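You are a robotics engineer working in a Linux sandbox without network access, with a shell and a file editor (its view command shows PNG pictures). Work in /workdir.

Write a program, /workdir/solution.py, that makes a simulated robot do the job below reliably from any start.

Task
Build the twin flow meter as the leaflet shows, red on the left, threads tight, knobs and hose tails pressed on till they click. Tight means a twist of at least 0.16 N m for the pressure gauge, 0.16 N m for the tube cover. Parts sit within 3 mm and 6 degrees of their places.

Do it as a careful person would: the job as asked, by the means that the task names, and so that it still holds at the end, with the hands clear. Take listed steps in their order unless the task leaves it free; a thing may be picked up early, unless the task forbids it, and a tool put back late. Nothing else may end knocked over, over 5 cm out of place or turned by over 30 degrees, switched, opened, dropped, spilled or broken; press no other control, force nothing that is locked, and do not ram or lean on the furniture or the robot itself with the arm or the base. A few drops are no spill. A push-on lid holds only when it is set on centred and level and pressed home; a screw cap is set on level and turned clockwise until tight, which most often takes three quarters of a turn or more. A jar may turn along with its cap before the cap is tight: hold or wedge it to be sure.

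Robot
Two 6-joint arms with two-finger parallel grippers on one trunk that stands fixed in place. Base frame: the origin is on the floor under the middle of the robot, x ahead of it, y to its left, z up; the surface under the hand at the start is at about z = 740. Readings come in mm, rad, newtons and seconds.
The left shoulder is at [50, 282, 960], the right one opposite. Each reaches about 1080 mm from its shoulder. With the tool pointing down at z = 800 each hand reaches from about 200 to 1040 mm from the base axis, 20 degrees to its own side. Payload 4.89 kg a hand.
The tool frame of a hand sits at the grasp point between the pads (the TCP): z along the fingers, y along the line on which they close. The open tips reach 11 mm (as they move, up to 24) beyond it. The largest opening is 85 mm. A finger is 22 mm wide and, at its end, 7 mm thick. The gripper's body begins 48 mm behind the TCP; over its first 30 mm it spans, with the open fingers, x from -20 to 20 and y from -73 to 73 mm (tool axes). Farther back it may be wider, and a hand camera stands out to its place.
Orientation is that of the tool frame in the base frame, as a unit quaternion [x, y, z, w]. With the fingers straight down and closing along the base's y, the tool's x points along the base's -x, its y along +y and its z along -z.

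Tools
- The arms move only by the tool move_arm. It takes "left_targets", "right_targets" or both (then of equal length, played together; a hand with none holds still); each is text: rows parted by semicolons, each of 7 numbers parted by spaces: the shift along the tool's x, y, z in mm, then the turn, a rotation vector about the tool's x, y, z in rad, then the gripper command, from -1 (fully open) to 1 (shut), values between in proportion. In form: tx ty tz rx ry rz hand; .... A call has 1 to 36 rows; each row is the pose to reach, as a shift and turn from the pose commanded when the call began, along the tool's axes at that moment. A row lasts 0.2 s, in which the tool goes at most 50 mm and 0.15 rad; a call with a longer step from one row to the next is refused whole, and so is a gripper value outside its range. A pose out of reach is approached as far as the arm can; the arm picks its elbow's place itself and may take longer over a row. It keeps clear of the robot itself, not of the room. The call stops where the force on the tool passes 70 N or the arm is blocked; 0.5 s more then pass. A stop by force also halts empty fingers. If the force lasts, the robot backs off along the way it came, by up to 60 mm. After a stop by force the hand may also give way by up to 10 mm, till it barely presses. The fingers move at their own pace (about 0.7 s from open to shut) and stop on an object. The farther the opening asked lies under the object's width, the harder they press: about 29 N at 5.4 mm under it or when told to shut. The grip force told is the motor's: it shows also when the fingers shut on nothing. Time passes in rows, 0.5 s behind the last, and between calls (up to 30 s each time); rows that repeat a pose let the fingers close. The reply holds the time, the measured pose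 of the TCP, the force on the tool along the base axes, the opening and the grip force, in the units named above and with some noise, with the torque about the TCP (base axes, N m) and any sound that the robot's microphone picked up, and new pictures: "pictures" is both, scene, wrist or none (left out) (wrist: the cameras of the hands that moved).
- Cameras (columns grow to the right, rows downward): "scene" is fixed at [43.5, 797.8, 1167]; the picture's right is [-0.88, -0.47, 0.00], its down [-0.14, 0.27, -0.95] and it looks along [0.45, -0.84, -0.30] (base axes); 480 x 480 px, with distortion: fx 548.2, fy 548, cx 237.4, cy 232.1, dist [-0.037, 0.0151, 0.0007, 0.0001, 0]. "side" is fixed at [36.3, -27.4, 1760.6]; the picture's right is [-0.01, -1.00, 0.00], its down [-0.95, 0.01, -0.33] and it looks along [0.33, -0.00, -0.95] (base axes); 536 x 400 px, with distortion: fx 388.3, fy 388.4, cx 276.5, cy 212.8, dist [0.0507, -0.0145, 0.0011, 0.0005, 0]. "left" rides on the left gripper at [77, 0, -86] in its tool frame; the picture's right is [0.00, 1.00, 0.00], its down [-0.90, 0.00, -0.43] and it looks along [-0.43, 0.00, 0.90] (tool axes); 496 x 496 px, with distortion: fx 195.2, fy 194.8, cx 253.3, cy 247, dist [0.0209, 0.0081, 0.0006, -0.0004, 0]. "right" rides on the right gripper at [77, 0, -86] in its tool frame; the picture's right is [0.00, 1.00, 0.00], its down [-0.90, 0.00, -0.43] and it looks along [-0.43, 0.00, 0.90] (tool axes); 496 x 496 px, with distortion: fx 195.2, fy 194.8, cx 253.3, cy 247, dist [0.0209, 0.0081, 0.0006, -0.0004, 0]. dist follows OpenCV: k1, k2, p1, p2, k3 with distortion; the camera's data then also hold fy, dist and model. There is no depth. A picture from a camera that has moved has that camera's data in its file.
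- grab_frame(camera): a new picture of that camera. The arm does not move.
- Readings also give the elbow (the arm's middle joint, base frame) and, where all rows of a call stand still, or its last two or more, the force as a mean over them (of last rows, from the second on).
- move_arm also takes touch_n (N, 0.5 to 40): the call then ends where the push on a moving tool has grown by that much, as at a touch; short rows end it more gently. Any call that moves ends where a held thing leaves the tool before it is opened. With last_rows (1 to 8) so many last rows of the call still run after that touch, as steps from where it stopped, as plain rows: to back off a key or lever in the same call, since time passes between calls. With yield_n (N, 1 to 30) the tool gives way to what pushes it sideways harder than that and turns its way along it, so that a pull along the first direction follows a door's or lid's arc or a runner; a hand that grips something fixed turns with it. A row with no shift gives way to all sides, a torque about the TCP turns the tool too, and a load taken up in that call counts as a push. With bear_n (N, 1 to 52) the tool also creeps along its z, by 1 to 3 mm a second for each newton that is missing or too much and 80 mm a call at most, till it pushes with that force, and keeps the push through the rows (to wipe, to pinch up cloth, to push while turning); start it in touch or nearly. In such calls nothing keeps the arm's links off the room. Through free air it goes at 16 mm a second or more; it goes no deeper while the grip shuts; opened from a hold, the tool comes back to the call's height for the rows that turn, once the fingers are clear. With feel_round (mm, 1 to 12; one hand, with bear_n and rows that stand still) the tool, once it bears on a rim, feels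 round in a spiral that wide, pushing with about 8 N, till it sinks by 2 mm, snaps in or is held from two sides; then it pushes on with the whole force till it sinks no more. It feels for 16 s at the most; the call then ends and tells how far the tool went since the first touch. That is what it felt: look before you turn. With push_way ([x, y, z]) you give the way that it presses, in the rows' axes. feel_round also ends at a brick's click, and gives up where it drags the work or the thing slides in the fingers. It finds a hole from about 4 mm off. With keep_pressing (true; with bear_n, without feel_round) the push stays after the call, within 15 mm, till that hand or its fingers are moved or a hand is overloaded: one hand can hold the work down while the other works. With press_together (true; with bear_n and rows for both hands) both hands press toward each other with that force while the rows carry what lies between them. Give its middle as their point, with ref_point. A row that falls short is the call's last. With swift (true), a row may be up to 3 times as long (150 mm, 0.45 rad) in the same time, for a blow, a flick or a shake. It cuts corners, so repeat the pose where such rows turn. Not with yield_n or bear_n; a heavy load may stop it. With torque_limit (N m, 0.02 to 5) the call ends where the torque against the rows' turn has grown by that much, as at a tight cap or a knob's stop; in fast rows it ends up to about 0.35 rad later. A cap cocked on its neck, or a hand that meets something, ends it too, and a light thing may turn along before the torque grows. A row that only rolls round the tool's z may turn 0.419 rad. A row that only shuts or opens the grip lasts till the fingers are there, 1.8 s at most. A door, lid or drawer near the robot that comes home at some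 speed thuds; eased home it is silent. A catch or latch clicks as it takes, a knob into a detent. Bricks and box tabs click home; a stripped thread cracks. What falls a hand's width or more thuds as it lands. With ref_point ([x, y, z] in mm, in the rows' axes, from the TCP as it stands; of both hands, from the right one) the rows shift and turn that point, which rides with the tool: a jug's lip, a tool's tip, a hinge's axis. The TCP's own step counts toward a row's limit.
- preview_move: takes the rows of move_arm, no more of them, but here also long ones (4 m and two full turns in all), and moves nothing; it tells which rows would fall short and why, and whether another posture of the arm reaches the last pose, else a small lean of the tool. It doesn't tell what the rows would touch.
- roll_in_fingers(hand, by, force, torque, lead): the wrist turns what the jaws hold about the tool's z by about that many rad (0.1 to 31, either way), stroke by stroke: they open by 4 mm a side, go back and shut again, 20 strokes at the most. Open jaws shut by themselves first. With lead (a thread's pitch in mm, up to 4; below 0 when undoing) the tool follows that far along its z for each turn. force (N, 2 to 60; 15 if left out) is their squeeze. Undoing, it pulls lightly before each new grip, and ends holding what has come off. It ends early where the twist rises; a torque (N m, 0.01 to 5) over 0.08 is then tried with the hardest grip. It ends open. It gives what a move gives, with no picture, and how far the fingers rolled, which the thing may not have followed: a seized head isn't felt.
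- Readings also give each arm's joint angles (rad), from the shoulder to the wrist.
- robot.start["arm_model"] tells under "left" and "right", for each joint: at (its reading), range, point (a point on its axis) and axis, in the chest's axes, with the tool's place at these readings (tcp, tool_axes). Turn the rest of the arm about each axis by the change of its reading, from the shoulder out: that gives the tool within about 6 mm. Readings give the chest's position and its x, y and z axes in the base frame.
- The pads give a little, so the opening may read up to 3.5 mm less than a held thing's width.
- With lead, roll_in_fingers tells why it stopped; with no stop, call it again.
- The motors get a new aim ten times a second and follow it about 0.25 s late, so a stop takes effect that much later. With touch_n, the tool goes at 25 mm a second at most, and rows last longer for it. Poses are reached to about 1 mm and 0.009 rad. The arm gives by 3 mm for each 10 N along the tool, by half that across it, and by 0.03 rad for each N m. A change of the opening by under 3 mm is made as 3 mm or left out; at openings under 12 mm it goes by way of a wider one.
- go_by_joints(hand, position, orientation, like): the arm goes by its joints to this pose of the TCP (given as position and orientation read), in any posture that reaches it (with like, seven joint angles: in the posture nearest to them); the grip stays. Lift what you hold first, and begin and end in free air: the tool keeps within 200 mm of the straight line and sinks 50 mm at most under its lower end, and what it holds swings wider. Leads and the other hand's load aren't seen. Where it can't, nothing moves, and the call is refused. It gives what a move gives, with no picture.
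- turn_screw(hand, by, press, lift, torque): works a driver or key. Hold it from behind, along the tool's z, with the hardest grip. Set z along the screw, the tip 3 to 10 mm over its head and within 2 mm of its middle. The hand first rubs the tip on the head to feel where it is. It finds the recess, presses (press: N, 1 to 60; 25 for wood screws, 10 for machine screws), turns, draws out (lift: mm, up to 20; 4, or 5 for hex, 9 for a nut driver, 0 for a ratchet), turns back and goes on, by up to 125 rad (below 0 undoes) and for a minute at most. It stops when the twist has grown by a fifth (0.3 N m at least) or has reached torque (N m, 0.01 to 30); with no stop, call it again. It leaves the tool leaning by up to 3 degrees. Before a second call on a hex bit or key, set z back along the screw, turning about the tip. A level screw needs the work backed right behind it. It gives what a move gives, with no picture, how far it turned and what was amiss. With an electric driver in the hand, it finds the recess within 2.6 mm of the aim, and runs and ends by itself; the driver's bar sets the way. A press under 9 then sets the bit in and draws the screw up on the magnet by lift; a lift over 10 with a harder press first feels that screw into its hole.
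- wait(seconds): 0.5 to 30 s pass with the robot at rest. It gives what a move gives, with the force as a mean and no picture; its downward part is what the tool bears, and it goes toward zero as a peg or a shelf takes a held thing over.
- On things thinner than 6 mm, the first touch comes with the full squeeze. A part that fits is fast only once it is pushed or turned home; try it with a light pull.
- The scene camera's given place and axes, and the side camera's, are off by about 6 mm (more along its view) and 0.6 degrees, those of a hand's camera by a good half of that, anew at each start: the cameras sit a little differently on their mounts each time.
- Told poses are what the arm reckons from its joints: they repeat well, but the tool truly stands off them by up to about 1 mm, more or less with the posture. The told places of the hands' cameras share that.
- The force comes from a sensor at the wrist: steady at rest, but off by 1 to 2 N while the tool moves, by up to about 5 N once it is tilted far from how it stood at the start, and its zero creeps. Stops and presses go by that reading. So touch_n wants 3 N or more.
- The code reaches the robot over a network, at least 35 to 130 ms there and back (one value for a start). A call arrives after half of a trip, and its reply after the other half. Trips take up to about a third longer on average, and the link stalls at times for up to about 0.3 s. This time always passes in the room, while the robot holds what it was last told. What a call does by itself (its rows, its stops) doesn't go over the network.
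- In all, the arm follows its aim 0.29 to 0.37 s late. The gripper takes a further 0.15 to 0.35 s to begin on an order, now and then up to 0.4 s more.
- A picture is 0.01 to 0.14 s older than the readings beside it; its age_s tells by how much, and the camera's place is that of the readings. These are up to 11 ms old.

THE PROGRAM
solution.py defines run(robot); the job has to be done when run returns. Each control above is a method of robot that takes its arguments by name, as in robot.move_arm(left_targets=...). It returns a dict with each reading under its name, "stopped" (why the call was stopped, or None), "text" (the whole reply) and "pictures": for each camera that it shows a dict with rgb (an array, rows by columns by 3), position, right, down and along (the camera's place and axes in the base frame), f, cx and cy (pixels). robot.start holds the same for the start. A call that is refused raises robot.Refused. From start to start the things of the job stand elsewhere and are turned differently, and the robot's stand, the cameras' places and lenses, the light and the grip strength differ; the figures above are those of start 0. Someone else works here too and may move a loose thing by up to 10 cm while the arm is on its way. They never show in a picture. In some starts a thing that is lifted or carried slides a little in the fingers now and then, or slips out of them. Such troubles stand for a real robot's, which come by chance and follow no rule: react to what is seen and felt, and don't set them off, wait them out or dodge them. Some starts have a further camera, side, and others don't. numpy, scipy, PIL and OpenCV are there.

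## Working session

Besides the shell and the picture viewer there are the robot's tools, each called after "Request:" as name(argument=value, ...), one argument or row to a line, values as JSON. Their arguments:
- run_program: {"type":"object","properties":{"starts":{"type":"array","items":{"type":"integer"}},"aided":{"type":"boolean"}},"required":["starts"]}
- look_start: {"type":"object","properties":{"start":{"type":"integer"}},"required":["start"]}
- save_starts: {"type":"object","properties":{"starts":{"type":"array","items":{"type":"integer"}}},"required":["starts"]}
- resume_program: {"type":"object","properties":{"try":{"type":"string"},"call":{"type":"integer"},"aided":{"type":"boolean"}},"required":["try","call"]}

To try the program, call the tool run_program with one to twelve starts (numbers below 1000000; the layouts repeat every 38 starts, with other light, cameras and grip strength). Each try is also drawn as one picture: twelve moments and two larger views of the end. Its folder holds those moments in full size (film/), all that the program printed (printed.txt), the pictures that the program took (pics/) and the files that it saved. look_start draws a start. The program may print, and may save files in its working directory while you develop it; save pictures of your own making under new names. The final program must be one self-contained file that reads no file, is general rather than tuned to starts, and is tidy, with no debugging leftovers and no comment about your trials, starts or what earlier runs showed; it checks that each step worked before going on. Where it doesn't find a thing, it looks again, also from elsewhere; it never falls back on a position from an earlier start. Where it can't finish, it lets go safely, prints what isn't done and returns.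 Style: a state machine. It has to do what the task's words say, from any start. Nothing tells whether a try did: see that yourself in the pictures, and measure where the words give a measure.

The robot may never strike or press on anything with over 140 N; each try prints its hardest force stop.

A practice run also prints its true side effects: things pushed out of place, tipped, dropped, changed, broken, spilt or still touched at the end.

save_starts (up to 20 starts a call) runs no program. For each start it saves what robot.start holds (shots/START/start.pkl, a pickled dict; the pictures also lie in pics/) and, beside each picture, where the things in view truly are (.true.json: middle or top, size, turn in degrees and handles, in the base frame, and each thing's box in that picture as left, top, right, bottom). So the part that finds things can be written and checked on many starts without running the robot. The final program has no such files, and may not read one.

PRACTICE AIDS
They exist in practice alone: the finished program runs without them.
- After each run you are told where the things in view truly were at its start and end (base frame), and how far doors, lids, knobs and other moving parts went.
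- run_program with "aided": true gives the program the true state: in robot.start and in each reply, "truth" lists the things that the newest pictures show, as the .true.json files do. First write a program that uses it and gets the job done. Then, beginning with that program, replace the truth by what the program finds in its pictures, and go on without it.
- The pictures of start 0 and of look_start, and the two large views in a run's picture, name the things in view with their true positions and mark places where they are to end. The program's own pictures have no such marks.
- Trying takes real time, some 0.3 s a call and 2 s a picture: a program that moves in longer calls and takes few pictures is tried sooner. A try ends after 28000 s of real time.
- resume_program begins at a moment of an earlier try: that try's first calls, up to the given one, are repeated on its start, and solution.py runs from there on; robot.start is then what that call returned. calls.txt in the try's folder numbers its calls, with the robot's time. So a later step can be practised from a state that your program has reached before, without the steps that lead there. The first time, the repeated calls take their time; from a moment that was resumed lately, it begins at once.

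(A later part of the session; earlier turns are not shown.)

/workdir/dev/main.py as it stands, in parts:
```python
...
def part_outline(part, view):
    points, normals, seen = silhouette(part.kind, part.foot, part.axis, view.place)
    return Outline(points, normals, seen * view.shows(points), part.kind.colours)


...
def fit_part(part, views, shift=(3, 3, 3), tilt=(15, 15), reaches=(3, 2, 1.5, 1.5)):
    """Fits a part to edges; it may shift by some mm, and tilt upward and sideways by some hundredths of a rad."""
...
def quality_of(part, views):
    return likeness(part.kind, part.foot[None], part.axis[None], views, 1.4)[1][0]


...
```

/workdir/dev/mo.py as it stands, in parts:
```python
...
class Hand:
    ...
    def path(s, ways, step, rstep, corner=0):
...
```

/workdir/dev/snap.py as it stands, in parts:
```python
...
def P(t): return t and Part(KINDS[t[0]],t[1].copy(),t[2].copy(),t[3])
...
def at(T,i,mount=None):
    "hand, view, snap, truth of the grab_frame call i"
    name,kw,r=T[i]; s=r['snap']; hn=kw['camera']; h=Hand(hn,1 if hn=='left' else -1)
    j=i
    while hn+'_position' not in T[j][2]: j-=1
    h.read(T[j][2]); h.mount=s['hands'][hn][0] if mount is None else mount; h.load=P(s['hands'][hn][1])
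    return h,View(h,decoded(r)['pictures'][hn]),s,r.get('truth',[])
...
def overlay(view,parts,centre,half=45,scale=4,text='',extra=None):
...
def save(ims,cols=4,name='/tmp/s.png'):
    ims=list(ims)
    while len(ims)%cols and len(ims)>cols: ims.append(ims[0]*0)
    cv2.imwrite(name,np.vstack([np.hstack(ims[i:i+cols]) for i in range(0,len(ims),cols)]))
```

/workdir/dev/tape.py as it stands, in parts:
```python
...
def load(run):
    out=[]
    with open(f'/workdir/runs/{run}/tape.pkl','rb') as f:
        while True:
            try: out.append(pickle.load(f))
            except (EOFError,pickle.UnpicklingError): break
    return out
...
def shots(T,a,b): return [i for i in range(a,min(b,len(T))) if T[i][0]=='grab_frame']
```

```bash
cd /workdir && sed -n 1,300p src/h_job.py
```

```text
# --------------------------------------------------------------------------
# The job
# --------------------------------------------------------------------------

TABLE_HEIGHT = 740.0
OVERVIEWS = [(430, 0, 1050), (560, 0, 1050), (430, 150, 1000), (430, -150, 1000)]
SURVEYS = [((45, 195), (180, 60, -60, -180)), ((15, 105, 180), (130, 20, -90, -200)), ((70, 160), (220, 110, 0, -140))]
MOST_TROUBLES = 10       # for one step
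EASY_GRASP = 70.0        # cost above which it may pay to clear the way first
TOUCH = 4.0
PRESSES = (26.0, 36.0)
TIGHT = 0.25             # N m
THREAD_LEAD = 0.21       # mm for each rad


class State(Enum):
    FIND_BLOCK = auto()
    SURVEY = auto()
    CALIBRATE = auto()
    MAP = auto()
    CHOOSE = auto()
    INSPECT = auto()
    PICK = auto()
    HAND_OVER = auto()
    SET_DOWN = auto()
    SEAT = auto()
    PRESS = auto()
    SCREW = auto()
    RELEASE = auto()
    CHECK = auto()
    REGRASP = auto()
    RECOVER = auto()
    GIVE_UP = auto()
    FINISH = auto()
    DONE = auto()


AFTER_PICK = {Purpose.SEAT: State.SEAT, Purpose.PASS_ON: State.HAND_OVER, Purpose.MOVE: State.SET_DOWN}
AFTER_SEAT = {Fastening.PRESS: State.PRESS, Fastening.SCREW: State.SCREW,
              Fastening.STAND: State.RELEASE, Fastening.DROP: State.RELEASE}


class Offer(NamedTuple):
    cost: float
    part: Part
    hand: Hand


@dataclass
class Progress:
    """How the present step stands."""
    troubles: int = 0
    cleared: int = 0         # parts that were taken out of the way
    misses: int = 0          # of the seat, with the present grasp
    shunned: tuple = ()      # hands and orientations that failed
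    entered: bool = False
    fastened: bool = False
    clicks: int = 0


class Job:
    """The state machine. Each state is the method of its name, which gives the next state or raises Trouble."""

    def __init__(self, robot):
        self.arms = Arms(robot)
        self.steps = list(STEPS)
        self.progress = Progress()
        self.bench = self.middle = self.hand = self.part = self.grasp = None
        self.views, self.surveys, self.lost = [], 0, True

    @property
    def step(self):
        return self.steps[0]

    def run(self):
        state = State.FIND_BLOCK
        while state is not State.DONE:
            try:
                state = getattr(self, state.name.lower())()
            except Trouble as trouble:
                print(f"{state.name.lower()}: {trouble}")
                self.progress.troubles += 1
                self.lost |= isinstance(trouble, Lost)
                if state in (State.GIVE_UP, State.FINISH):
                    state = State.FINISH if state is State.GIVE_UP else State.DONE
                else:
                    state = State.RECOVER if self.progress.troubles <= MOST_TROUBLES else State.GIVE_UP
        print("Not done: " + ", ".join(map(str, self.steps)) if self.steps else "The flow meter is built.")

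    # ---- getting about

    def floor(self):
        return self.bench.transit_floor() if self.bench else TABLE_HEIGHT + MAT_HEIGHT + TALLEST_NEIGHBOUR + 20

    def send(self, goals, gap=None):
        self.arms.travel({hand: self.arms.route(hand, goal, self.floor(), gap) for hand, goal in goals.items()})

    def look_with_both(self, place):
        hands = sorted(self.arms.hands, key=lambda hand: hand.pose.place[1] * hand.side)
        self.send({hand: Pose(place + 150 * hand.side * LEFT, downward()) for hand in hands},
                  None if self.carrier() else FULLY_OPEN)
        return [self.arms.look(hand) for hand in hands]

    def carrier(self):
        return next((hand for hand in self.arms.hands if hand.load), None)

    def parks(self, idle, place):
        """Where an idle hand may wait while the other one works at a place: out to the side, or far ahead."""
        aside = np.array([self.middle[0] + 130, 600 * idle.side, 1000])
        ahead = np.array([min(self.middle[0] + 290, 620), 246 * idle.side, 1074])
        near_base = norm((place * idle.mirror - ARM_BASE)[:2]) < 340
        return [aside] * (not near_base) + [ahead] * bool(near_base or norm((place - ahead)[:2]) > 280)

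    def make_way(self, hand, place):
        idle = self.arms.other(hand)
        parks = self.parks(idle, place)
        if all(norm(park - idle.pose.place) > 20 for park in parks):
            if all(norm(park - parks[0]) > 0 for park in self.parks(idle, hand.pose.place)):
                between = np.array([self.middle[0], 60 * hand.side, max(hand.pose.place[2], self.floor() + 40)])
                self.send({hand: hand.rolled(between, hand.pose.axes[:, 2], hand.roll(hand.pose))})
            self.send({idle: Pose(parks[0], downward())})

    def bring(self, goal, gap=None):
        """Brings the working hand to a pose: straight if that is close by, else over the top of everything."""
        hand = self.hand
        if norm(goal.place - hand.pose.place) < 15 and angle_between(goal.axes, hand.pose.axes) < 0.3:
            self.arms.glide(hand, goal, gap)
        else:
            self.make_way(hand, goal.place)
            self.send({hand: goal}, gap)

    def reachable(self, hand, *poses):
        """Whether the robot says that the hand can get to the first pose and on to the others."""
        path = self.arms.route(hand, poses[0], self.floor()) + [(pose, hand.gap) for pose in poses[1:]]
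        return not self.arms.falls_short(hand, path)

    def rise(self, hand, distance=25):
        self.arms.glide(hand, hand.pose.shifted(UP * distance), step=12)

    def withdraw(self, hand):
        """Takes a hand slowly out from between things: an empty one backward first, and then straight up."""
        backed = hand.pose.backed(40)
        if not hand.load and hand.reaches(backed.shifted(UP * 60)) and backed.place[2] < self.floor() + 200:
            self.arms.glide(hand, backed, step=12)
        if (lift := self.floor() + hand.hang(hand.pose.axes) - hand.pose.place[2]) > 0:
            self.rise(hand, lift)

    # ---- getting to know the bench

    def find_block(self):
        height = self.bench.block.place[2] if self.bench else TABLE_HEIGHT + MAT_HEIGHT + BLOCK_HEIGHT
        for place in OVERVIEWS:
            self.views = self.look_with_both(np.array(place, float))
            fit = max((search_block(view, height) for view in self.views), key=lambda fit: fit.quality)
            if fit.quality > 0.55:
                if self.bench:
                    self.bench.block = block_pose(np.array([*fit.state[:2], height, fit.state[3]]))
                else:
                    self.middle = np.array([*fit.state[:2], height])
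                return self.carry_on() if self.carrier() or self.progress.entered else State.SURVEY
        raise Trouble("the block is not to be seen")

    def survey(self):
        xs, ys = SURVEYS[self.surveys % len(SURVEYS)]
        self.surveys += 1
        for row, x in enumerate(xs):
            for y in ys[::(-1) ** row]:
                place = self.middle + (x, y, 160)
                if all(hand.reaches(Pose(place + 150 * hand.side * LEFT, downward())) for hand in self.arms.hands):
                    self.views += self.look_with_both(place)
        return State.MAP if self.bench else State.CALIBRATE

    def calibrate(self):
        """Each hand looks at the block from two sides and touches its top, which fixes its camera's place."""
        states = []
        for hand in self.arms.hands:
            self.hand, pair = hand, []
            for degrees in (180 - 150 * hand.side, 180):
                self.bring(Pose(self.middle + (-10, 0, 105), downward(degrees)))
                pair.append(self.arms.look(hand))
            self.views += pair
            views = [view for view in self.views if view.hand is hand]
            fit = calibrate(hand, views, guess_mount(hand, pair, self.middle[2]), 10)
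            if fit.quality < 0.7:
                raise Trouble("the views of the block disagree")
            above = Pose(block_pose(fit.state).to_base((*FLAT_SPOT, tip_length(0) + 18)), downward())
            self.arms.glide(hand, above, gap=0, step=20)
            if not self.arms.glide(hand, above.shifted(-UP * 34), step=4, touch_n=TOUCH):
                raise Trouble("the block's top was not felt")
            fit.state[2] = hand.pose.place[2] - tip_length(0)
            self.rise(hand)
            states.append(calibrate(hand, views, fit.state, 0.01).state)
        if norm(states[0] - states[1]) > 4.5:
            raise Trouble("the hands disagree on the block's place")
        block = block_pose(np.mean(states, axis=0))
        self.bench = Bench(block, find_mat(self.views, block))
        self.middle = self.bench.mat.to_base((-40, 0, BLOCK_HEIGHT))
        return State.MAP

    def map(self):
        self.bench.find_parts(self.views, [step.kind for step in self.steps])
        self.bench.map_clutter(self.views)
        self.lost = False
        return State.CHOOSE

    def locate_block(self, view):
        """Brings the block's pose up to date from a close view."""
        start, height = block_state(self.bench.block), self.bench.block.place[2]
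        fit = fit_edges([view], block_outline, start, (3, 3, 0.01, 2), (5, 3, 2, 1.5))
        if fit.quality < 0.7:
            starts = start + lattice((-8, 0, 8), (-8, 0, 8), [0]).reshape(-1, 3) @ np.eye(3, 4)
            starts = [*starts, [*search_block(view, height).state[:2], height, start[3]]]
            wide = max((fit_edges([view], block_outline, start, (8, 8, 0.01, 8), (10, 7, 5, 3, 2, 1.5)) for start in starts),
                       key=lambda fit: fit.quality)
            fit = wide if wide.quality > fit.quality + 0.1 else fit
        if fit.quality < 0.5:
            raise Lost("the block is not where it was")
        self.bench.block = block_pose(fit.state)

    # ---- fetching a part

    def free_grasps(self, bench, hand, part):
        for grasp in itertools.islice(ranked_grasps(bench, hand, part), 400):
            if not any(hand is other and angle_between(grasp.pose.axes, axes) < 0.2
                       for other, axes in self.progress.shunned):
                yield grasp

    def shun(self, hand, grasp):
        self.progress.shunned += ((hand, grasp.pose.axes),)

    def plan(self, hand, part):
        """The best grasp that the arm can get to, if there is one."""
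        for grasp in itertools.islice(self.free_grasps(self.bench, hand, part), 15):
            self.make_way(hand, grasp.pose.place)
            if self.reachable(hand, grasp.pose.backed(grasp.standoff), grasp.pose):
                return grasp
            self.shun(hand, grasp)
        return None

    def offers(self, bench, parts):
        """What it costs each hand to take each of these parts, the cheapest first."""
        offers = []
        for part, hand in itertools.product(parts, self.arms.hands):
            if grasp := next(self.free_grasps(bench, hand, part), None):
                across = max(-part.middle[1] * hand.side, 0)
                offers.append(Offer(grasp.cost + 0.03 * across + 2 * (hand is not self.hand), part, hand))
        return sorted(offers, key=lambda offer: offer.cost)

    def obstacles(self, parts, cost):
        """Offers for the loose part whose removal would ease the taking of these parts most, if that pays."""
        best, least = [], cost - 15
        for other in self.bench.loose:
            if near := [part for part in parts if other not in parts and other.distance(part.middle) < 100]:
                eased, offers = self.offers(self.bench.without(other), near), self.offers(self.bench, [other])
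                if eased and offers and (total := eased[0].cost + 0.3 * offers[0].cost) < least:
                    best, least = offers, total
        return best

    def choose(self):
        """Settles on the part, the hand and the grasp for the next step, or on a part to be cleared away first."""
        if not self.steps:
            return State.FINISH
        if self.lost:
            return State.FIND_BLOCK
        parts = [part for part in self.bench.loose if part.kind is self.step.kind]
        offers = self.offers(self.bench, parts)
        cost = offers[0].cost if offers else math.inf
        if cost > EASY_GRASP and self.progress.cleared < 3:
            offers = self.obstacles(parts, cost) + offers
        for _, part, hand in offers:
            if grasp := self.plan(hand, part):
                self.part, self.hand, self.grasp = part, hand, grasp
                return State.INSPECT
        self.progress.shunned = ()
        raise Lost(f"found no {self.step.kind.name} that can be taken")

    def inspect(self):
        """Looks at the part from both sides and from just above the grasp."""
        hand, grasp, fresh = self.hand, self.grasp, []
        axes = frame(-UP, grasp.pose.axes[:, 0])
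        above = np.array([*self.part.middle[:2], self.floor() + 25])
        solids = self.bench.solids(above)
        lookouts = [Pose(above + axes @ offset, axes) for offset in
                    ((-25, 70, 0), (-25, -70, 0), (-80, 0, 0), (30, 40, 0), (30, -40, 0), (-30, 0, 0))]
        for pose in lookouts:
            if (len(fresh) < 2 and arm_strain(hand, pose) < math.inf
                    and crowding(solids, pose.to_base(hand_points(round(grasp.gap)))) < 3 and self.reachable(hand, pose)):
                self.send({hand: pose}, grasp.gap)
                fresh.append(self.arms.look(hand))
        if fresh and quality_of(fit_part(self.part, fresh), fresh) < 0.7 * self.part.kind.least_quality:
            raise Lost(f"the {self.part.kind.name} is not where it was")
        self.send({hand: grasp.pose.backed(grasp.standoff)}, grasp.gap)
        self.part = self.bench.look_closer(self.part, fresh + [self.arms.look(hand)])
        self.grasp = self.plan(hand, self.part)
        if self.grasp and self.grasp.purpose is Purpose.PASS_ON and self.part.kind is FILTER:
            self.peer()
            self.grasp = self.plan(hand, self.part)
        return State.PICK if self.grasp else State.CHOOSE

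    def peer(self):
```

```bash
cd /workdir && sed -n 300,600p src/h_job.py
```

```text
    def peer(self):
        """Takes a very close look at a lying filter, whose foot is told from its top only by a chamfer."""
        for pose in itertools.islice(peering_poses(self.bench, self.hand, self.part.middle), 10):
            if self.reachable(self.hand, pose):
                self.bring(pose, 0)
                if chamfer_sign(self.part, self.arms.look(self.hand)) < 0:
                    self.part.turn_round()
                return

    def close_on(self, part, width):
        """Shuts the fingers, and makes sure that they hold something of that width."""
        hand = self.hand
        self.arms.grip(hand, 0)
        if not -4 < hand.width - width < 3:
            self.arms.grip(hand, width + 10)
            raise Lost(f"the fingers did not shut on the {part.kind.name}")
        load = part.held_in(hand.pose)
        if abs(load.axis[1]) < 0.7:
            axis = unit(load.axis * [1, 0, 1])
            load = Part(part.kind, load.middle * [1, 0, 1] - axis * part.kind.length / 2, axis)
        hand.load = load
        self.progress.misses = 0

    def holds(self, hand):
        return hand.load is not None and hand.width > 3

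    def pick(self):
        hand, grasp = self.hand, self.grasp
        self.bring(grasp.pose.backed(grasp.standoff), grasp.gap)
        self.shun(hand, grasp)
        self.arms.glide(hand, grasp.pose, step=5, touch_n=TOUCH)
        if norm(hand.pose.place - grasp.pose.place) > 2.5:
            raise Trouble("the fingers met something on the way in")
        self.close_on(grasp.part, grasp.width)
        self.bench.loose.remove(self.part)
        self.rise(hand, 30)
        if not self.holds(hand):
            raise Lost(f"the {self.part.kind.name} slipped away")
        self.progress.shunned = ()
        if self.part.kind is not self.step.kind:
            self.progress.cleared += 1
            return State.SET_DOWN
        return AFTER_PICK[grasp.purpose]

    def hand_over(self):
        """Holds the part out with its top toward the other hand, which takes it from that end."""
        giver, taker = self.hand, self.arms.other(self.hand)
        down, toward = unit(-giver.side * LEFT - UP), unit(-giver.side * LEFT + UP)
        meeting = np.array([np.clip(self.middle[0] + 60, 420, 500), 0, self.floor() + 60])
        self.send({giver: Pose(meeting, frame(toward, down) @ frame(giver.load.axis, UP).T)})
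        if not self.holds(giver):
            raise Lost(f"the {giver.load.kind.name} slipped away")
        part, kind = giver.load.carried_to(giver.pose), giver.load.kind
        for tips in np.arange(kind.end_grip, kind.length - 5, 0.5):
            width = 2 * kind.radii(np.arange(tips, kind.length)).max()
            pose = Pose(part.at(tips + tip_length(width)), frame(-part.axis, -AHEAD))
            points = np.vstack([pose.to_base(hand_points(round(gap))) for gap in (width, width + 14)])
            if hand_distance(giver.pose, giver.width, points).min() > 2:
                break
        else:
            return State.SET_DOWN
        self.hand = taker
        self.send({taker: pose.backed(90)}, width + 14)
        self.arms.glide(taker, pose.backed(kind.length - tips + 6), step=25)
        if self.arms.glide(taker, pose, step=4, touch_n=TOUCH):
            if norm(taker.pose.place - pose.place) > 3.5:
                raise Trouble("the hands met on the way in")
            self.arms.glide(taker, taker.pose.backed(1))
        self.close_on(part, width)
        self.arms.grip(giver, giver.width + 12)
        giver.load = None
        self.arms.glide(giver, giver.pose.backed(70), step=20)
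        return State.SEAT

    def hover(self, targets, clearance):
        """Brings the load to some way above the best target that the arm can get to."""
        hand = self.hand
        for pose in itertools.islice(ranked_placements(self.bench, hand, targets), 15):
            self.make_way(hand, pose.place)
            if self.reachable(hand, pose.shifted(UP * clearance), pose):
                self.bring(pose.shifted(UP * clearance))
                if not self.holds(hand):
                    raise Lost(f"the {hand.load.kind.name} slipped away")
                return pose
        raise Trouble(f"found no way to put the {hand.load.kind.name} down")

    def set_down(self):
        """Puts the load on a free spot of the mat, from where it can be taken in a better way."""
        hand = self.hand
        pose = self.hover(free_spots(self.bench, hand.load.kind, hand.holds_top(), self.part.middle), 15)
        self.arms.glide(hand, pose.shifted(-UP * 5), step=3, touch_n=TOUCH)
        self.bench.loose.append(hand.load.carried_to(pose))
        self.let_go(hand)
        return State.CHOOSE

    def let_go(self, hand):
        self.arms.grip(hand, hand.width + 12)
        hand.load = None
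        self.rise(hand, 35)

    # ---- mounting a part

    def hover_over(self, x, y, lowest, height):
        foot = self.bench.block.to_base((x, y, lowest))
        self.hover([(0, foot, frame(UP, heading(degrees))) for degrees in range(0, 360, 15)], height - lowest)

    def foot_height(self):
        return self.bench.block.to_local(self.hand.pose.to_base(self.hand.load.foot))[2]

    def move_foot(self, point, **options):
        """Stands the load upright with its foot at a point of the block's frame."""
        hand = self.hand
        axes = turn(np.cross(hand.pose.axes @ hand.load.axis, UP)) @ hand.pose.axes
        return self.arms.glide(hand, Pose(self.bench.block.to_base(point) - axes @ hand.load.foot, axes), **options)

    def sound(self):
        """Stands the load on the block's top for a moment, which tells how far it sticks out."""
        hand = self.hand
        self.hover_over(*FLAT_SPOT, 0, 15)
        if not self.move_foot((*FLAT_SPOT, -12), step=3, touch_n=TOUCH):
            raise Trouble("the block's top was not felt")
        hand.load.foot = hand.load.foot - self.foot_height() * hand.pose.axes[2]

    def seat(self):
        """Lowers the load into its seat, feeling round for the way in if it lands on the rim."""
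        hand, step, progress = self.hand, self.step, self.progress
        if progress.misses:
            self.sound()
        self.hover_over(step.x, step.y, step.entered, step.approach)
        progress.misses += 1
        self.locate_block(self.arms.look(hand))
        progress.clicks = self.arms.clicks
        if step.approach > step.rim + 20:
            self.move_foot((step.x, step.y, step.approach - 5))
            self.move_foot((step.x, step.y, step.rim + 10), step=5, touch_n=TOUCH)
            self.locate_block(self.arms.look(hand))
        aim = np.array([step.x, step.y, 0]) + 1.3 * (progress.misses > 2) * heading(140 * progress.misses)
        self.move_foot(aim + UP * (step.rim + 5))
        depth, halfway = step.entered - 3 * (step.fastening is not Fastening.DROP), (step.rim + step.entered) / 2
        self.move_foot(aim + UP * depth, step=2.5, touch_n=TOUCH)
        if halfway < self.foot_height() < step.rim + 3 and step.rim < 50:
            self.move_foot(aim + UP * depth, step=2, touch_n=2 * TOUCH)
            if self.foot_height() > halfway:
                self.arms.play({hand: [(hand.pose, 0)] * 2}, bear_n=8, feel_round=4, push_way=list(-hand.pose.axes[2]))
        if not self.holds(hand):
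            raise Lost(f"the {step} slipped away")
        if self.foot_height() > halfway:
            raise Trouble(f"the {step} did not go in")
        progress.entered = True
        self.bench.mounted.append(step.part(step.home))
        if step.fastening is Fastening.SCREW and degrees_between(hand.pose.axes[:, 2], -UP) > 3:
            return State.RELEASE
        progress.fastened = step.fastening in (Fastening.STAND, Fastening.DROP)
        return AFTER_SEAT[step.fastening]

    def press(self):
        for force in PRESSES:
            if self.arms.clicks == self.progress.clicks:
                self.arms.glide(self.hand, self.hand.pose.shifted(-UP * 28), step=2, touch_n=force)
        self.progress.fastened = self.arms.clicks > self.progress.clicks
        return State.RELEASE

    def over_seat(self, height, roll):
        """The pose that holds the step's part from its top when its foot is at that height."""
        kind = self.step.kind
        width = 2 * kind.radii(np.arange(kind.end_grip, kind.length)).max()
        place = self.bench.block.to_base((self.step.x, self.step.y, height + kind.end_grip + tip_length(width)))
        return self.hand.rolled(place, -UP, roll * self.hand.side), width

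    def screw(self):
        """Turns the part in stroke by stroke, and then in small steps till it is tight."""
        hand, step, turned = self.hand, self.step, 0
        while turned < 40:
            height = max(step.entered - THREAD_LEAD * turned, step.home)
            if hand.gap == 0:
                self.arms.grip(hand, hand.width + 10)
                self.locate_block(self.arms.look(hand))
            pose, width = self.over_seat(height, ROLL_LIMIT - 0.05)
            self.arms.swing(hand, pose, hand.gap)
            rest = hand.torque[2]
            self.close_on(step.part(height).carried_to(self.bench.block), width)
            store = hand.turn_in_store()
            if self.arms.twist(hand, store, THREAD_LEAD, torque_limit=0.1):
                while hand.torque[2] - rest < TIGHT and hand.turn_in_store() > 0.1:
                    self.arms.twist(hand, 0.05 if hand.torque[2] - rest > 0.15 else 0.1)
            turned += store - hand.turn_in_store()
            if hand.torque[2] - rest >= TIGHT:
                self.progress.fastened = True
                return State.RELEASE
        raise Trouble(f"the {step} does not get tight")

    def release(self):
        self.let_go(self.hand)
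        return State.CHECK

    def look_at_seat(self, roll):
        """A view from aslant, or from straight above if the part is dropped into a bore."""
        hand, step = self.hand, self.step
        seat = self.bench.block.to_base((step.x, step.y, max(step.entered + step.kind.length, 62) + 40))
        pose = hand.rolled(seat, -UP, roll)
        if step.fastening is Fastening.DROP:
            pose = pose.shifted(-CAMERA_PLACE[0] * pose.axes[:, 0])
        if norm((hand.pose.place - seat)[:2]) > 100:
            self.bring(pose, FULLY_OPEN)
        else:
            self.arms.swing(hand, pose, FULLY_OPEN)
        view = self.arms.look(hand)
        self.locate_block(view)
        return view

    def check(self):
        """Looks whether the part is in its seat, from a second side if need be, and whether it is home."""
        step, progress = self.step, self.progress
        first = np.clip(self.hand.roll(self.hand.pose), -2, 2)
        for roll in (first, first - math.copysign(1.8, first)):
            view = self.look_at_seat(roll)
            if (height := seated_height(step, self.bench.block, view)) is not None:
                break
        else:
            progress.entered = progress.fastened = False
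            self.bench.mounted.pop()
            raise Lost(f"the {step} is not in its seat")
        if step.fastening is Fastening.PRESS and height < (step.home + step.entered) / 2:
            progress.fastened = True
        if not progress.fastened:
            progress.troubles += 1
            return State.REGRASP if progress.troubles <= MOST_TROUBLES else State.GIVE_UP
        self.steps.pop(0)
        self.progress = Progress()
        return State.CHOOSE

    def regrasp(self):
        """Takes a part that stands in its seat anew, straight from above."""
        hand, step = self.hand, self.step
        pose, width = self.over_seat(step.entered, ROLL_LIMIT - 0.05 if step.fastening is Fastening.SCREW else 0)
        self.bring(pose.backed(step.kind.length - step.kind.end_grip + 12), width + 12)
        if self.arms.glide(hand, pose, step=5, touch_n=TOUCH):
            raise Trouble("the fingers met something on the way in")
        if step.fastening is Fastening.PRESS:
            self.close_on(step.part(step.entered).carried_to(self.bench.block), width)
        return AFTER_SEAT[step.fastening]

    # ---- trouble, and the end

    def carry_on(self):
        """The state that follows from where the step's part is: in its seat, in a hand or on the bench."""
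        if self.progress.entered:
            return State.CHECK
        if not self.carrier():
            return State.CHOOSE
        self.hand = self.carrier()
        load = self.hand.load
        fits = load.kind is self.step.kind and degrees_between(load.axis, -UP) < load.kind.most_lean + 1
        return State.SEAT if fits and self.progress.misses < 5 else State.SET_DOWN

    def recover(self):
        """Opens fingers that hold nothing or a seated part, gets the working hand clear, and goes on."""
        for hand in self.arms.hands:
            if self.progress.entered or not self.holds(hand):
                hand.load = None
                if hand.gap == 0:
                    self.arms.grip(hand, hand.width + 12)
        if self.hand:
            self.withdraw(self.hand)
        return State.FIND_BLOCK if self.lost else self.carry_on()

    def give_up(self):
        for hand in self.arms.hands:
            if self.holds(hand):
                self.hand = hand
                if self.progress.entered:
                    self.let_go(hand)
                else:
                    self.set_down()
        return State.FINISH

    def finish(self):
        """Takes both hands away."""
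        for hand in self.arms.hands if self.middle is not None else ():
            self.send({hand: Pose(np.array([self.middle[0] + 130, 450 * hand.side, 1020]), downward())})
        return State.DONE


def run(robot):
    Job(robot).run()
```

```bash
cd /workdir && cat dev/trace.py dev/x_peer.py dev/try.sh dev/build.sh dev/lg.sh dev/ed.py dev/snap.py dev/tape.py dev/surveys.py; ls dev runs | head -150
```

```text
# ---- development tracer (not part of the final file)
import pickle as _pickle, time as _time, traceback as _tb
_NAMES={'pressure gauge':GAUGE,'tube cover':COVER,'red valve knob':RED_KNOB,'green valve knob':GREEN_KNOB,'flow tube':TUBE,'hose tail':TAIL,'sintered filter':FILTER,'red float':RED_FLOAT,'green float':GREEN_FLOAT}
def _r(v,n=1): return np.round(np.asarray(v,float),n).tolist()
def _pp(p): return p and (p.kind.name,p.foot.copy(),p.axis.copy(),float(p.quality))
def _snap(j,state):
    b=j.bench
    return dict(state=state,step=len(STEPS)-len(j.steps),hands={h.name:(h.mount.copy(),_pp(h.load)) for h in j.arms.hands},block=b and block_state(b.block),mat=b and tuple(b.mat),
        loose=b and [_pp(p) for p in b.loose],part=_pp(j.part),entered=j.progress.entered,fastened=j.progress.fastened)
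class _Spy:
    def __init__(s,robot):
        s.robot=robot; s.start=robot.start; s.Refused=robot.Refused; s.log=open('log.txt','w',buffering=1); s.tape=open('tape.pkl','wb'); s.n=0; s.t=0; s.truth=[]; s.shots=0; s.state=None
        s.keep('start',{},robot.start)
    def say(s,*a): print(*a,file=s.log)
    def keep(s,name,kw,r):
        r=dict(r); j=s.__dict__.get('job')
        if name=='grab_frame' and j: r['snap']=_snap(j,s.state)
        r['pictures']={k:dict(p,rgb=cv2.imencode('.png',p['rgb'][:376])[1]) for k,p in (r.get('pictures') or {}).items() if name!='start'}
        _pickle.dump((name,kw,r),s.tape); s.tape.flush()
    def __getattr__(s,name):
        def call(**kw):
            s.n+=1
            try: r=getattr(s.robot,name)(**kw)
            except s.Refused as e: s.say('    REFUSED',name,e); s.keep(name,kw,{'refused':str(e)}); raise
            s.keep(name,kw,r); s.t=r.get('time_s',s.t)
            if name=='grab_frame': s.truth=r.get('truth',[]); s.shots+=1
            if name=='preview_move' and 'fall short' in r['text']: s.say('    #%d preview:'%s.n,r['text'][r['text'].index('fall short')-15:][:200].replace('\n',' '))
            if name=='move_arm':
                o={k:v for k,v in kw.items() if 'targets' not in k and k not in('swift','push_way')}
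                notes=[l[:110] for l in r['text'].splitlines() if l.startswith(('heard','stopped')) or 'went since' in l or 'out of reach' in l]
                notes=[l.replace('the force on the tool changed by as much as was asked','touch').split('; the comm')[0] for l in notes]
                for h in ('left','right'):
                    if h+'_targets' in kw:
                        s.say('    #%d %.1f %s%d %s w%.1f F%s Tz%.2f'%(s.n,s.t,h[0],kw[h+'_targets'].count(';')+1,_r(r[h+'_position']),r[h+'_width'],_r(r[h+'_contact_force'],0),r[h+'_wrist_torque'][2]),o or '',*notes)
            return r
        return call
    def err(s,p):
        T=[t for t in s.truth if _NAMES.get(t['name']) is p.kind]
        if not T: return 'no truth'
        t=min(T,key=lambda t:norm(p.middle-t['centre'])); return 'err%s lean %.0f/%s'%(_r(p.middle-t['centre']),p.lean,t['tilt'])
def _wrap(obj,name,after):
    f=getattr(obj,name)
    def g(*a,**k):
        r=f(*a,**k); after(r,*a); return r
    setattr(obj,name,g)
def run(robot):
    global seated_height,chamfer_sign
    spy=_Spy(robot); job=Job(spy); spy.job=job; say=spy.say; depth=[0]
    def traced(state,f):
        def g():
            if depth[0]: return f()
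            say('%s %s #%d t%.0f pic%d %s'%(state.name,job.step if job.steps else '',spy.n,spy.t,spy.shots,job.hand.name if job.hand else '')); depth[0]=1; spy.state=state.name
            try: return f()
            except Trouble as e: say('  TROUBLE',e); raise
            except Exception: say(_tb.format_exc()); raise
            finally: depth[0]=0
        return g
    def grasp(g): return g and '%s c%.0f tilt%.0f w%.0f+%.0f'%(g.purpose.name,g.cost,degrees_between(g.pose.axes[:,2],-UP),g.width,g.gap-g.width)
    _wrap(job,'map',lambda r:say('  block',_r(block_state(job.bench.block)),'found',[(p.kind.name,_r(p.middle-job.middle,0),round(p.lean),round(float(p.quality),2)) for p in job.bench.loose]))
    _wrap(job,'choose',lambda r:job.steps and say('  chose',job.hand.name,grasp(job.grasp),_r(job.part.middle-job.middle,0)))
    _wrap(job,'inspect',lambda r:say('  seen q%.2f'%job.part.quality,spy.err(job.part),grasp(job.grasp)))
    _wrap(job,'locate_block',lambda r,v:say('  block',_r(block_state(job.bench.block)[[0,1,3]]),'q%.2f'%fit_edges([v],block_outline,block_state(job.bench.block),(.01,)*4,(1.5,)).quality))
    _wrap(job,'locate_block',lambda r,v:job.hand.load and spy.state=='SEAT' and say('  load',spy.err(job.hand.load.carried_to(job.hand.pose))))
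    old=chamfer_sign
    def chamfer_sign(part,view):
        r=old(part,view); t=[t for t in spy.truth if t['name']=='sintered filter']
        say('  chamfer %.2f'%r,'true',t and round(heading(t[0]['yaw']-90)@part.axis,1)); return r
    old2=seated_height
    def seated_height(step,block,view):
        r=old2(step,block,view); say('  seated',r,spy.err(step.part(step.home).carried_to(block))); return r
    for st in State:
        if st is not State.DONE: setattr(job,st.name.lower(),traced(st,getattr(job,st.name.lower())))
    if 'SETUP' in globals(): SETUP(job)
    job.run(); say('END t%.0f'%spy.t,'left to do',len(job.steps))
def SETUP(job):
    def peer():
        seen=[]
        for pose in itertools.islice(peering_poses(job.bench,job.hand,job.part.middle),60):
            if len(seen)<6 and all(angle_between(pose.axes,a)>0.6 for a in seen) and job.reachable(job.hand,pose):
                seen.append(pose.axes); job.bring(pose,0); chamfer_sign(job.part,job.arms.look(job.hand))
    job.peer=peer
#!/bin/bash
# solution.py = program + tracer (+ optional extra file)
cd /workdir && bash dev/build.sh && cat dev/main.py dev/trace.py $1 > solution.py && python3 -c "import solution" && wc -l dev/main.py
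#!/bin/bash
cd /workdir && cat src/[a-z]_*.py > dev/main.py && python3 -c "import ast;ast.parse(open('dev/main.py').read())"
#!/bin/bash
# lg.sh RUN_start : log without move lines, one line per state
grep -v '^    #' /workdir/runs/$1/log.txt | sed 's/np.float64//g' | awk '/^[A-Z]/{printf "\n%s",$0; next}{printf " |%s",$0}' | sed 's/  */ /g' | cut -c1-${2:-260}
def sub(path, old, new):
    path='/workdir/src/'+path if not path.startswith('/') else path
    s=open(path).read(); assert s.count(old)==1,(path,old,s.count(old)); open(path,'w').write(s.replace(old,new))
def between(path, a, b, new):
    "replace from a up to (not including) b; b None = to the end"
    path='/workdir/src/'+path if not path.startswith('/') else path
    s=open(path).read(); assert s.count(a)==1,(path,a,s.count(a)); i=s.index(a); j=s.index(b,i+1) if b else len(s)
    open(path,'w').write(s[:i]+new+s[j:])
"""Rebuild views / parts from a tape's snapshots with the present program."""
import sys; sys.path.insert(0,'/workdir/dev')
from tape import *
import main as M
from main import *
KINDS={k.name:k for k in (RED_KNOB,GREEN_KNOB,RED_FLOAT,GREEN_FLOAT,FILTER,TAIL,GAUGE,TUBE,COVER)}
TN={'pressure gauge':GAUGE,'tube cover':COVER,'red valve knob':RED_KNOB,'green valve knob':GREEN_KNOB,'flow tube':TUBE,'hose tail':TAIL,'sintered filter':FILTER,'red float':RED_FLOAT,'green float':GREEN_FLOAT}
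def P(t): return t and Part(KINDS[t[0]],t[1].copy(),t[2].copy(),t[3])
def r1(v,n=1): return np.round(np.asarray(v,float),n).tolist()
def at(T,i,mount=None):
    "hand, view, snap, truth of the grab_frame call i"
    name,kw,r=T[i]; s=r['snap']; hn=kw['camera']; h=Hand(hn,1 if hn=='left' else -1)
    j=i
    while hn+'_position' not in T[j][2]: j-=1
    h.read(T[j][2]); h.mount=s['hands'][hn][0] if mount is None else mount; h.load=P(s['hands'][hn][1])
    return h,View(h,decoded(r)['pictures'][hn]),s,r.get('truth',[])
def bench_of(s):
    b=Bench(block_pose(s['block']),Pose(*s['mat'])); b.loose=[P(p) for p in s['loose']]; b.mounted=[st.part(st.home) for st in STEPS[:s['step']]]; return b
def true_of(p,truth):
    L=[t for t in truth if TN.get(t['name']) is p.kind]
    return min(L,key=lambda t:norm(p.middle-t['centre'])) if L else None
def overlay(view,parts,centre,half=45,scale=4,text='',extra=None):
    c=view.project(np.array(centre,float)); x0,y0=np.round(c-half).astype(int)
    im=cv2.warpAffine(np.clip(view.image,0,255).astype(np.uint8),np.float32([[scale,0,-x0*scale+(scale-1)/2],[0,scale,-y0*scale+(scale-1)/2]]),(2*half*scale,)*2,flags=cv2.INTER_CUBIC)[:,:,::-1].copy()
    def dot(px,col):
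        for u,v in px: cv2.circle(im,(int((u-x0)*scale+(scale-1)/2),int((v-y0)*scale+(scale-1)/2)),1,col,-1)
    for p,col in zip(parts,((255,0,255),(0,255,255),(255,255,0))):
        o=part_outline(p,view); dot(view.project(o.points[o.weights>0.05]),col)
    if extra is not None: dot(view.project(extra),(0,0,255))
    cv2.putText(im,text,(3,14),0,.45,(255,255,255),1); return im
def save(ims,cols=4,name='/tmp/s.png'):
    ims=list(ims)
    while len(ims)%cols and len(ims)>cols: ims.append(ims[0]*0)
    cv2.imwrite(name,np.vstack([np.hstack(ims[i:i+cols]) for i in range(0,len(ims),cols)]))
"""Load a run's tape: list of (name, kwargs, reply) with pictures decoded lazily."""
import pickle, cv2, numpy as np, sys
sys.path.insert(0,'/workdir/dev')
def load(run):
    out=[]
    with open(f'/workdir/runs/{run}/tape.pkl','rb') as f:
        while True:
            try: out.append(pickle.load(f))
            except (EOFError,pickle.UnpicklingError): break
    return out
def rgb(p):
    im=cv2.imdecode(p['rgb'],1); full=np.zeros((496,496,3),np.uint8); full[:len(im)]=im; return full
def decoded(r):
    r=dict(r); r['pictures']={k:dict(p,rgb=rgb(p)) for k,p in (r.get('pictures') or {}).items()}; return r
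def sheet(run, calls, name='/tmp/s.png', crop=None, scale=1, cols=3):
    T=load(run) if isinstance(run,str) else run; ims=[]
    for c in calls:
        for p in T[c][2]['pictures'].values():
            im=rgb(p)[:376,:,::-1]
            if crop: im=im[crop[1]:crop[3],crop[0]:crop[2]]
            im=cv2.resize(im,None,fx=scale,fy=scale,interpolation=cv2.INTER_CUBIC).copy(); cv2.putText(im,str(c),(3,14),0,.5,(255,0,255),1); ims.append(im)
    while len(ims)%cols and len(ims)>cols: ims.append(ims[0]*0)
    cv2.imwrite(name,np.vstack([np.hstack(ims[i:i+cols]) for i in range(0,len(ims),cols)]))
def shots(T,a,b): return [i for i in range(a,min(b,len(T))) if T[i][0]=='grab_frame']
"""first survey of a taped run -> views, bench, all true things"""
import sys,os,glob; sys.path.insert(0,'/workdir/dev')
from snap import *
def survey(run):
    T=load(run); S=shots(T,0,99999); k=next(i for i in S if T[i][2]['snap']['block'] is not None and T[i][2]['snap']['state']!='CALIBRATE')
    s=T[k][2]['snap']; hands={}; V=[]; things={}
    for i in S:
        if i>=k: break
        hn=T[i][1]['camera']; h,v,_,tr=at(T,i,s['hands'][hn][0]); v.hand=hands.setdefault(hn,h); V.append(v)
        for t in tr: things[t['name'],tuple(t['centre'])]=t
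    return V,bench_of(s),list(things.values())
def picture(b,things,text):
    im=cv2.applyColorMap(np.uint8(np.clip(b.clutter*2.4,0,255)),cv2.COLORMAP_INFERNO); im=cv2.resize(im,None,fx=2,fy=2,interpolation=cv2.INTER_NEAREST)
    im=np.pad(im,((24,4),(0,0),(0,0)))
    for t in things:
        if 'leaflet' in t['name'] or 'switch' in t['name'] or 'block' in t['name']: continue
        c=(b.mat.to_local(np.array(t['centre']))-b.mat.to_local(b.cells[0,0]))/1.5+1; own=t['name'] in TN
        cv2.circle(im,(int(c[1]),int(c[0])+24),int(max(t['size'][:2])/3),(255,120,0) if own else (0,255,0),1)
        if not own: cv2.putText(im,'%d'%(t['foot_top_z'][1]-750),(int(c[1])-8,int(c[0])+24-int(max(t['size'][:2])/3)-2),0,.33,(255,255,255),1)
    cv2.putText(im,text,(300,12),0,.45,(255,255,255),1); return im
if __name__=='__main__':
    ims=[]
    for run in sys.argv[1:]:
        V,b,things=survey(run); b.map_clutter(V); ims.append(picture(b,things,run))
    save(ims,2)
dev:
__pycache__
ba.py
ba0.pkl
ba1.pkl
ba2.py
ba3.py
base.py
blk.py
build.sh
collect.py
data.py
ed.py
geo.py
layouts.py
lg.sh
main.py
mo.py
replay.py
snap.py
surveys.py
t_cal.py
t_check.py
t_close.py
t_clutter.py
t_find.py
t_load.py
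t_near.py
t_plan.py
t_seat.py
t_sense.py
t_track.py
tape.py
trace.py
try.sh
vis.py
vw.py
x_peer.py
x_port.py

runs:
003_start0
004_start0
005_start7
006_start1
006_start10
006_start2
006_start5
006_start6
006_start8
007_start7
008_start45
008_start7
008_start83
009_start121
009_start45
009_start7
010_start31
010_start32
010_start5
010_start6
011_start152
011_start153
011_start154
011_start155
011_start156
011_start160
011_start161
011_start162
011_start163
011_start164
011_start166
011_start167
012_start0
012_start1
012_start6
012_start7
013_start43
013_start46
013_start47
013_start49
013_start52
013_start55
013_start67
013_start75
014_start107
014_start108
014_start89
014_start92
014_start94
014_start95
014_start96
014_start97
014_start98
014_start99
```

```bash
cd /workdir && for r in 89 92; do echo "=== $r"; bash dev/lg.sh 014_start$r 200 | head -60; done
```

```text
=== 89

FIND_BLOCK left red knob #0 t0 pic0 
SURVEY left red knob #3 t2 pic2 
CALIBRATE left red knob #27 t15 pic18 
MAP left red knob #43 t43 pic22 right | block [420.3, -0.5, 785.5, 0.0] found [('gauge', [125.0, 1.0, -11.0], 0, 0.72), ('tube cover', [119.0, 175.0, 16.0], 0, 0.38), ('tube cover', [145.0, -258.0, -2
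CHOOSE left red knob #43 t43 pic22 right | chose right SEAT c7 tilt0 w27+10 [-48.0, -162.0, -27.0]
INSPECT left red knob #44 t43 pic22 right | seen q0.93 err[1.2, -0.5, -0.5] lean 0/0 SEAT c6 tilt0 w27+10
PICK left red knob #53 t64 pic25 right
SEAT left red knob #57 t70 pic25 right | block [421.2, -0.4, 0.3] q0.73 | load err[0.5, -0.9, -0.6] lean 0/0
PRESS left red knob #63 t77 pic26 right
RELEASE left red knob #64 t79 pic26 right
CHECK left red knob #66 t82 pic26 right | block [421.2, -0.5, 0.2] q0.88 | seated 9.0 err[1.1, -0.5, -0.5] lean 0/0
CHOOSE right green knob #68 t83 pic27 right | chose left SEAT c6 tilt0 w27+10 [-49.0, 185.0, -27.0]
INSPECT right green knob #70 t86 pic27 left | seen q0.90 err[0.2, -1.5, -0.5] lean 0/0 SEAT c6 tilt0 w27+10
PICK right green knob #79 t92 pic30 left
SEAT right green knob #83 t98 pic30 left | block [419.9, -1.0, -0.1] q0.90 | load err[-0.5, -1.0, -0.3] lean 0/1
PRESS right green knob #88 t103 pic31 left
RELEASE right green knob #89 t106 pic31 left
CHECK right green knob #91 t108 pic31 left | block [420.0, -0.7, -0.0] q0.92 | seated 8.0 err[-0.0, -0.7, -0.5] lean 0/0
CHOOSE left hose tail #93 t110 pic32 left | chose left PASS_ON c25 tilt1 w17+10 [26.0, 193.0, -27.0]
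INSPECT left hose tail #94 t110 pic32 left | TROUBLE the hose tail is not where it was
RECOVER left hose tail #102 t115 pic35 left
FIND_BLOCK left hose tail #104 t118 pic35 left
SURVEY left hose tail #110 t122 pic39 left
MAP left hose tail #146 t141 pic63 left | block [420.9, -0.8, 785.5, -0.1] found [('gauge', [125.0, 0.0, -11.0], 0, 0.74), ('tube cover', [144.0, -259.0, -18.0], 91, 0.69), ('tube cover', [119.0, 175.
CHOOSE left hose tail #146 t141 pic63 left | chose left PASS_ON c28 tilt5 w17+10 [25.0, 193.0, -26.0]
INSPECT left hose tail #148 t165 pic63 left | TROUBLE the hose tail is not where it was
RECOVER left hose tail #156 t170 pic66 left
FIND_BLOCK left hose tail #158 t174 pic66 left
SURVEY left hose tail #164 t177 pic70 left
MAP left hose tail #188 t192 pic86 left | block [421.1, -1.2, 785.5, -0.1] found [('gauge', [125.0, 0.0, -11.0], 0, 0.7), ('tube cover', [147.0, -258.0, -21.0], 94, 0.73), ('tube cover', [119.0, 175.0
CHOOSE left hose tail #188 t192 pic86 left | chose left PASS_ON c29 tilt4 w17+10 [27.0, 194.0, -27.0]
INSPECT left hose tail #190 t208 pic86 left | TROUBLE the hose tail is not where it was
RECOVER left hose tail #198 t212 pic89 left
FIND_BLOCK left hose tail #200 t216 pic89 left
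SURVEY left hose tail #206 t220 pic93 left
MAP left hose tail #230 t232 pic109 left | block [420.9, -0.6, 785.5, -0.1] found [('gauge', [125.0, 1.0, -11.0], 0, 0.69), ('tube cover', [145.0, -259.0, -20.0], 92, 0.64), ('tube cover', [119.0, 175
CHOOSE left hose tail #230 t232 pic109 left | chose left PASS_ON c25 tilt2 w17+10 [25.0, 193.0, -27.0]
INSPECT left hose tail #232 t259 pic109 left | TROUBLE the hose tail is not where it was
RECOVER left hose tail #240 t264 pic112 left
FIND_BLOCK left hose tail #242 t267 pic112 left
SURVEY left hose tail #248 t271 pic116 left
MAP left hose tail #284 t291 pic140 left | block [421.1, -0.8, 785.5, -0.3] found [('gauge', [125.0, 0.0, -11.0], 0, 0.73), ('tube cover', [146.0, -258.0, -20.0], 93, 0.75), ('tube cover', [119.0, 175
CHOOSE left hose tail #284 t291 pic140 left | chose left PASS_ON c26 tilt1 w17+10 [26.0, 193.0, -27.0]
INSPECT left hose tail #286 t323 pic140 left | TROUBLE the hose tail is not where it was
RECOVER left hose tail #294 t328 pic143 left
FIND_BLOCK left hose tail #296 t332 pic143 left
SURVEY left hose tail #302 t336 pic147 left
MAP left hose tail #326 t348 pic163 left | block [421.2, -0.7, 785.5, -0.1] found [('gauge', [125.0, 0.0, -11.0], 0, 0.71), ('tube cover', [145.0, -258.0, -21.0], 94, 0.72), ('tube cover', [119.0, 175
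CHOOSE left hose tail #326 t348 pic163 left | chose left PASS_ON c28 tilt5 w17+10 [27.0, 193.0, -27.0]
INSPECT left hose tail #328 t367 pic163 left | TROUBLE the hose tail is not where it was
RECOVER left hose tail #336 t372 pic166 left
FIND_BLOCK left hose tail #338 t375 pic166 left
SURVEY left hose tail #344 t379 pic170 left
MAP left hose tail #368 t393 pic186 left | block [421.2, -1.0, 785.5, -0.0] found [('gauge', [124.0, 1.0, -11.0], 0, 0.69), ('tube cover', [145.0, -259.0, -20.0], 92, 0.68), ('tube cover', [119.0, 175
CHOOSE left hose tail #368 t393 pic186 left | chose left PASS_ON c25 tilt0 w17+10 [25.0, 193.0, -27.0]
INSPECT left hose tail #370 t422 pic186 left | TROUBLE the hose tail is not where it was
RECOVER left hose tail #378 t428 pic189 left
FIND_BLOCK left hose tail #380 t431 pic189 left
SURVEY left hose tail #386 t435 pic193 left
=== 92

FIND_BLOCK left red knob #0 t0 pic0 
SURVEY left red knob #3 t2 pic2 
CALIBRATE left red knob #27 t16 pic18 
MAP left red knob #43 t42 pic22 right | block [319.5, 0.2, 785.8, 0.0] found [('gauge', [125.0, 0.0, -11.0], 0, 0.71), ('tube cover', [-6.0, -162.0, -16.0], 90, 0.66), ('tube cover', [120.0, 175.0, 16
CHOOSE left red knob #43 t42 pic22 right | chose right SEAT c6 tilt0 w27+10 [-83.0, -80.0, -27.0]
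INSPECT left red knob #44 t42 pic22 right | seen q0.88 err[-1.1, 0.6, -0.2] lean 0/0 SEAT c6 tilt0 w27+10
PICK left red knob #53 t64 pic25 right
SEAT left red knob #57 t70 pic25 right | block [318.5, 0.6, 0.5] q0.75 | load err[-0.6, -0.1, -0.8] lean 0/0
PRESS left red knob #62 t76 pic26 right
RELEASE left red knob #63 t78 pic26 right
CHECK left red knob #65 t80 pic26 right | block [318.9, 0.8, 0.4] q0.87 | seated 9.0 err[-1.3, 0.7, -0.2] lean 0/0
CHOOSE right green knob #67 t82 pic27 right | chose right SEAT c8 tilt0 w27+10 [-84.0, 235.0, -27.0]
INSPECT right green knob #69 t86 pic27 right | seen q0.83 err[-1.4, 0.6, -0.2] lean 0/0 SEAT c7 tilt0 w27+10
PICK right green knob #79 t91 pic30 right
SEAT right green knob #83 t98 pic30 right | block [318.4, 0.4, 0.2] q0.75 | load err[-0.5, 0.4, -0.7] lean 0/1
PRESS right green knob #89 t104 pic31 right
RELEASE right green knob #90 t106 pic31 right
CHECK right green knob #92 t109 pic31 right | block [318.6, 0.2, -0.2] q0.85 | seated 9.5 err[-1.5, 0.3, -0.2] lean 0/0
CHOOSE left hose tail #94 t111 pic32 right | chose left PASS_ON c25 tilt0 w17+10 [-39.0, 159.0, -27.0]
INSPECT left hose tail #96 t114 pic32 left | seen q0.62 err[0.3, 0.2, 0.5] lean 90/90 PASS_ON c23 tilt0 w17+10
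PICK left hose tail #105 t119 pic35 left
HAND_OVER left hose tail #109 t126 pic35 left | TROUBLE the part slipped out of the fingers
RECOVER left hose tail #110 t127 pic35 left
FIND_BLOCK left hose tail #112 t130 pic35 left
SURVEY left hose tail #121 t136 pic41 left
MAP left hose tail #154 t155 pic63 left | block [318.8, 1.0, 785.8, -0.0] found [('gauge', [125.0, 0.0, -11.0], 0, 0.72), ('tube cover', [-8.0, -159.0, -16.0], 90, 0.68), ('tube cover', [120.0, 175.0,
CHOOSE left hose tail #154 t155 pic63 left | chose right PASS_ON c27 tilt0 w17+10 [105.0, -73.0, -27.0]
INSPECT left hose tail #156 t173 pic63 right | TROUBLE the hose tail is not where it was
RECOVER left hose tail #164 t178 pic66 right
FIND_BLOCK left hose tail #166 t182 pic66 right
SURVEY left hose tail #175 t188 pic72 right
MAP left hose tail #199 t200 pic88 right | block [318.9, 0.7, 785.8, 0.0] found [('gauge', [124.0, 1.0, -11.0], 0, 0.7), ('tube cover', [-7.0, -159.0, -17.0], 90, 0.64), ('tube cover', [120.0, 176.0, 
CHOOSE left hose tail #199 t200 pic88 right | chose right PASS_ON c28 tilt0 w17+10 [105.0, -73.0, -27.0]
INSPECT left hose tail #201 t215 pic88 right | TROUBLE the hose tail is not where it was
RECOVER left hose tail #209 t220 pic91 right
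FIND_BLOCK left hose tail #211 t224 pic91 right
SURVEY left hose tail #220 t231 pic97 right
MAP left hose tail #244 t246 pic113 right | block [318.9, 1.4, 785.8, 0.2] found [('gauge', [124.0, 1.0, -11.0], 0, 0.66), ('tube cover', [-6.0, -161.0, -16.0], 90, 0.66), ('tube cover', [120.0, 175.0
CHOOSE left hose tail #244 t246 pic113 right | chose right PASS_ON c28 tilt0 w17+10 [106.0, -73.0, -27.0]
INSPECT left hose tail #246 t262 pic113 right | TROUBLE the hose tail is not where it was
RECOVER left hose tail #254 t268 pic116 right
FIND_BLOCK left hose tail #256 t271 pic116 right
SURVEY left hose tail #265 t277 pic122 right
MAP left hose tail #298 t295 pic144 right | block [318.6, 0.9, 785.8, 0.0] found [('gauge', [125.0, 0.0, -11.0], 0, 0.7), ('tube cover', [-8.0, -158.0, -16.0], 90, 0.64), ('tube cover', [121.0, 175.0,
CHOOSE left hose tail #298 t295 pic144 right | chose right PASS_ON c27 tilt0 w17+10 [105.0, -72.0, -27.0]
INSPECT left hose tail #300 t314 pic144 right | TROUBLE the hose tail is not where it was
RECOVER left hose tail #308 t319 pic147 right
FIND_BLOCK left hose tail #310 t323 pic147 right
SURVEY left hose tail #319 t328 pic153 right
MAP left hose tail #343 t341 pic169 right | block [318.9, 0.7, 785.8, 0.0] found [('gauge', [124.0, 1.0, -11.0], 0, 0.69), ('tube cover', [-8.0, -158.0, -16.0], 90, 0.64), ('tube cover', [120.0, 175.0
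CHOOSE left hose tail #343 t341 pic169 right | chose right PASS_ON c28 tilt0 w17+10 [105.0, -72.0, -27.0]
INSPECT left hose tail #345 t358 pic169 right | TROUBLE the hose tail is not where it was
RECOVER left hose tail #353 t363 pic172 right
FIND_BLOCK left hose tail #355 t366 pic172 right
SURVEY left hose tail #364 t372 pic178 right
MAP left hose tail #388 t385 pic194 right | block [318.7, 1.1, 785.8, 0.0] found [('gauge', [125.0, 1.0, -11.0], 0, 0.66), ('tube cover', [-7.0, -159.0, -16.0], 90, 0.63), ('tube cover', [120.0, 175.0
CHOOSE left hose tail #388 t385 pic194 right | chose right PASS_ON c28 tilt0 w17+10 [105.0, -73.0, -27.0]
INSPECT left hose tail #390 t403 pic194 right | TROUBLE the hose tail is not where it was
RECOVER left hose tail #398 t410 pic197 right
```

```bash
cd /workdir && export OMP_NUM_THREADS=1 OPENBLAS_NUM_THREADS=1 && cat > /tmp/a.py <<'E'
import sys; sys.path.insert(0,'/workdir/dev')
from snap import *
ims=[]
for run,a,b in (('014_start89',94,103),('014_start92',156,165),('014_start92',96,106)):
    T=load(run)
    for i in shots(T,a,b):
        h,v,s,tr=at(T,i); p=P(s['part']); f=fit_part(p,[v])
        o=part_outline(p,v)
        ims.append(overlay(v,[p,f],p.middle,half=50,scale=3,text='%s %d q%.2f/%.2f w%.0f'%(run[4:],i,quality_of(p,[v]),f.quality,o.weights.sum())))
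save(ims,3)
E
python3 /tmp/a.py
```

```text
(no output)
```

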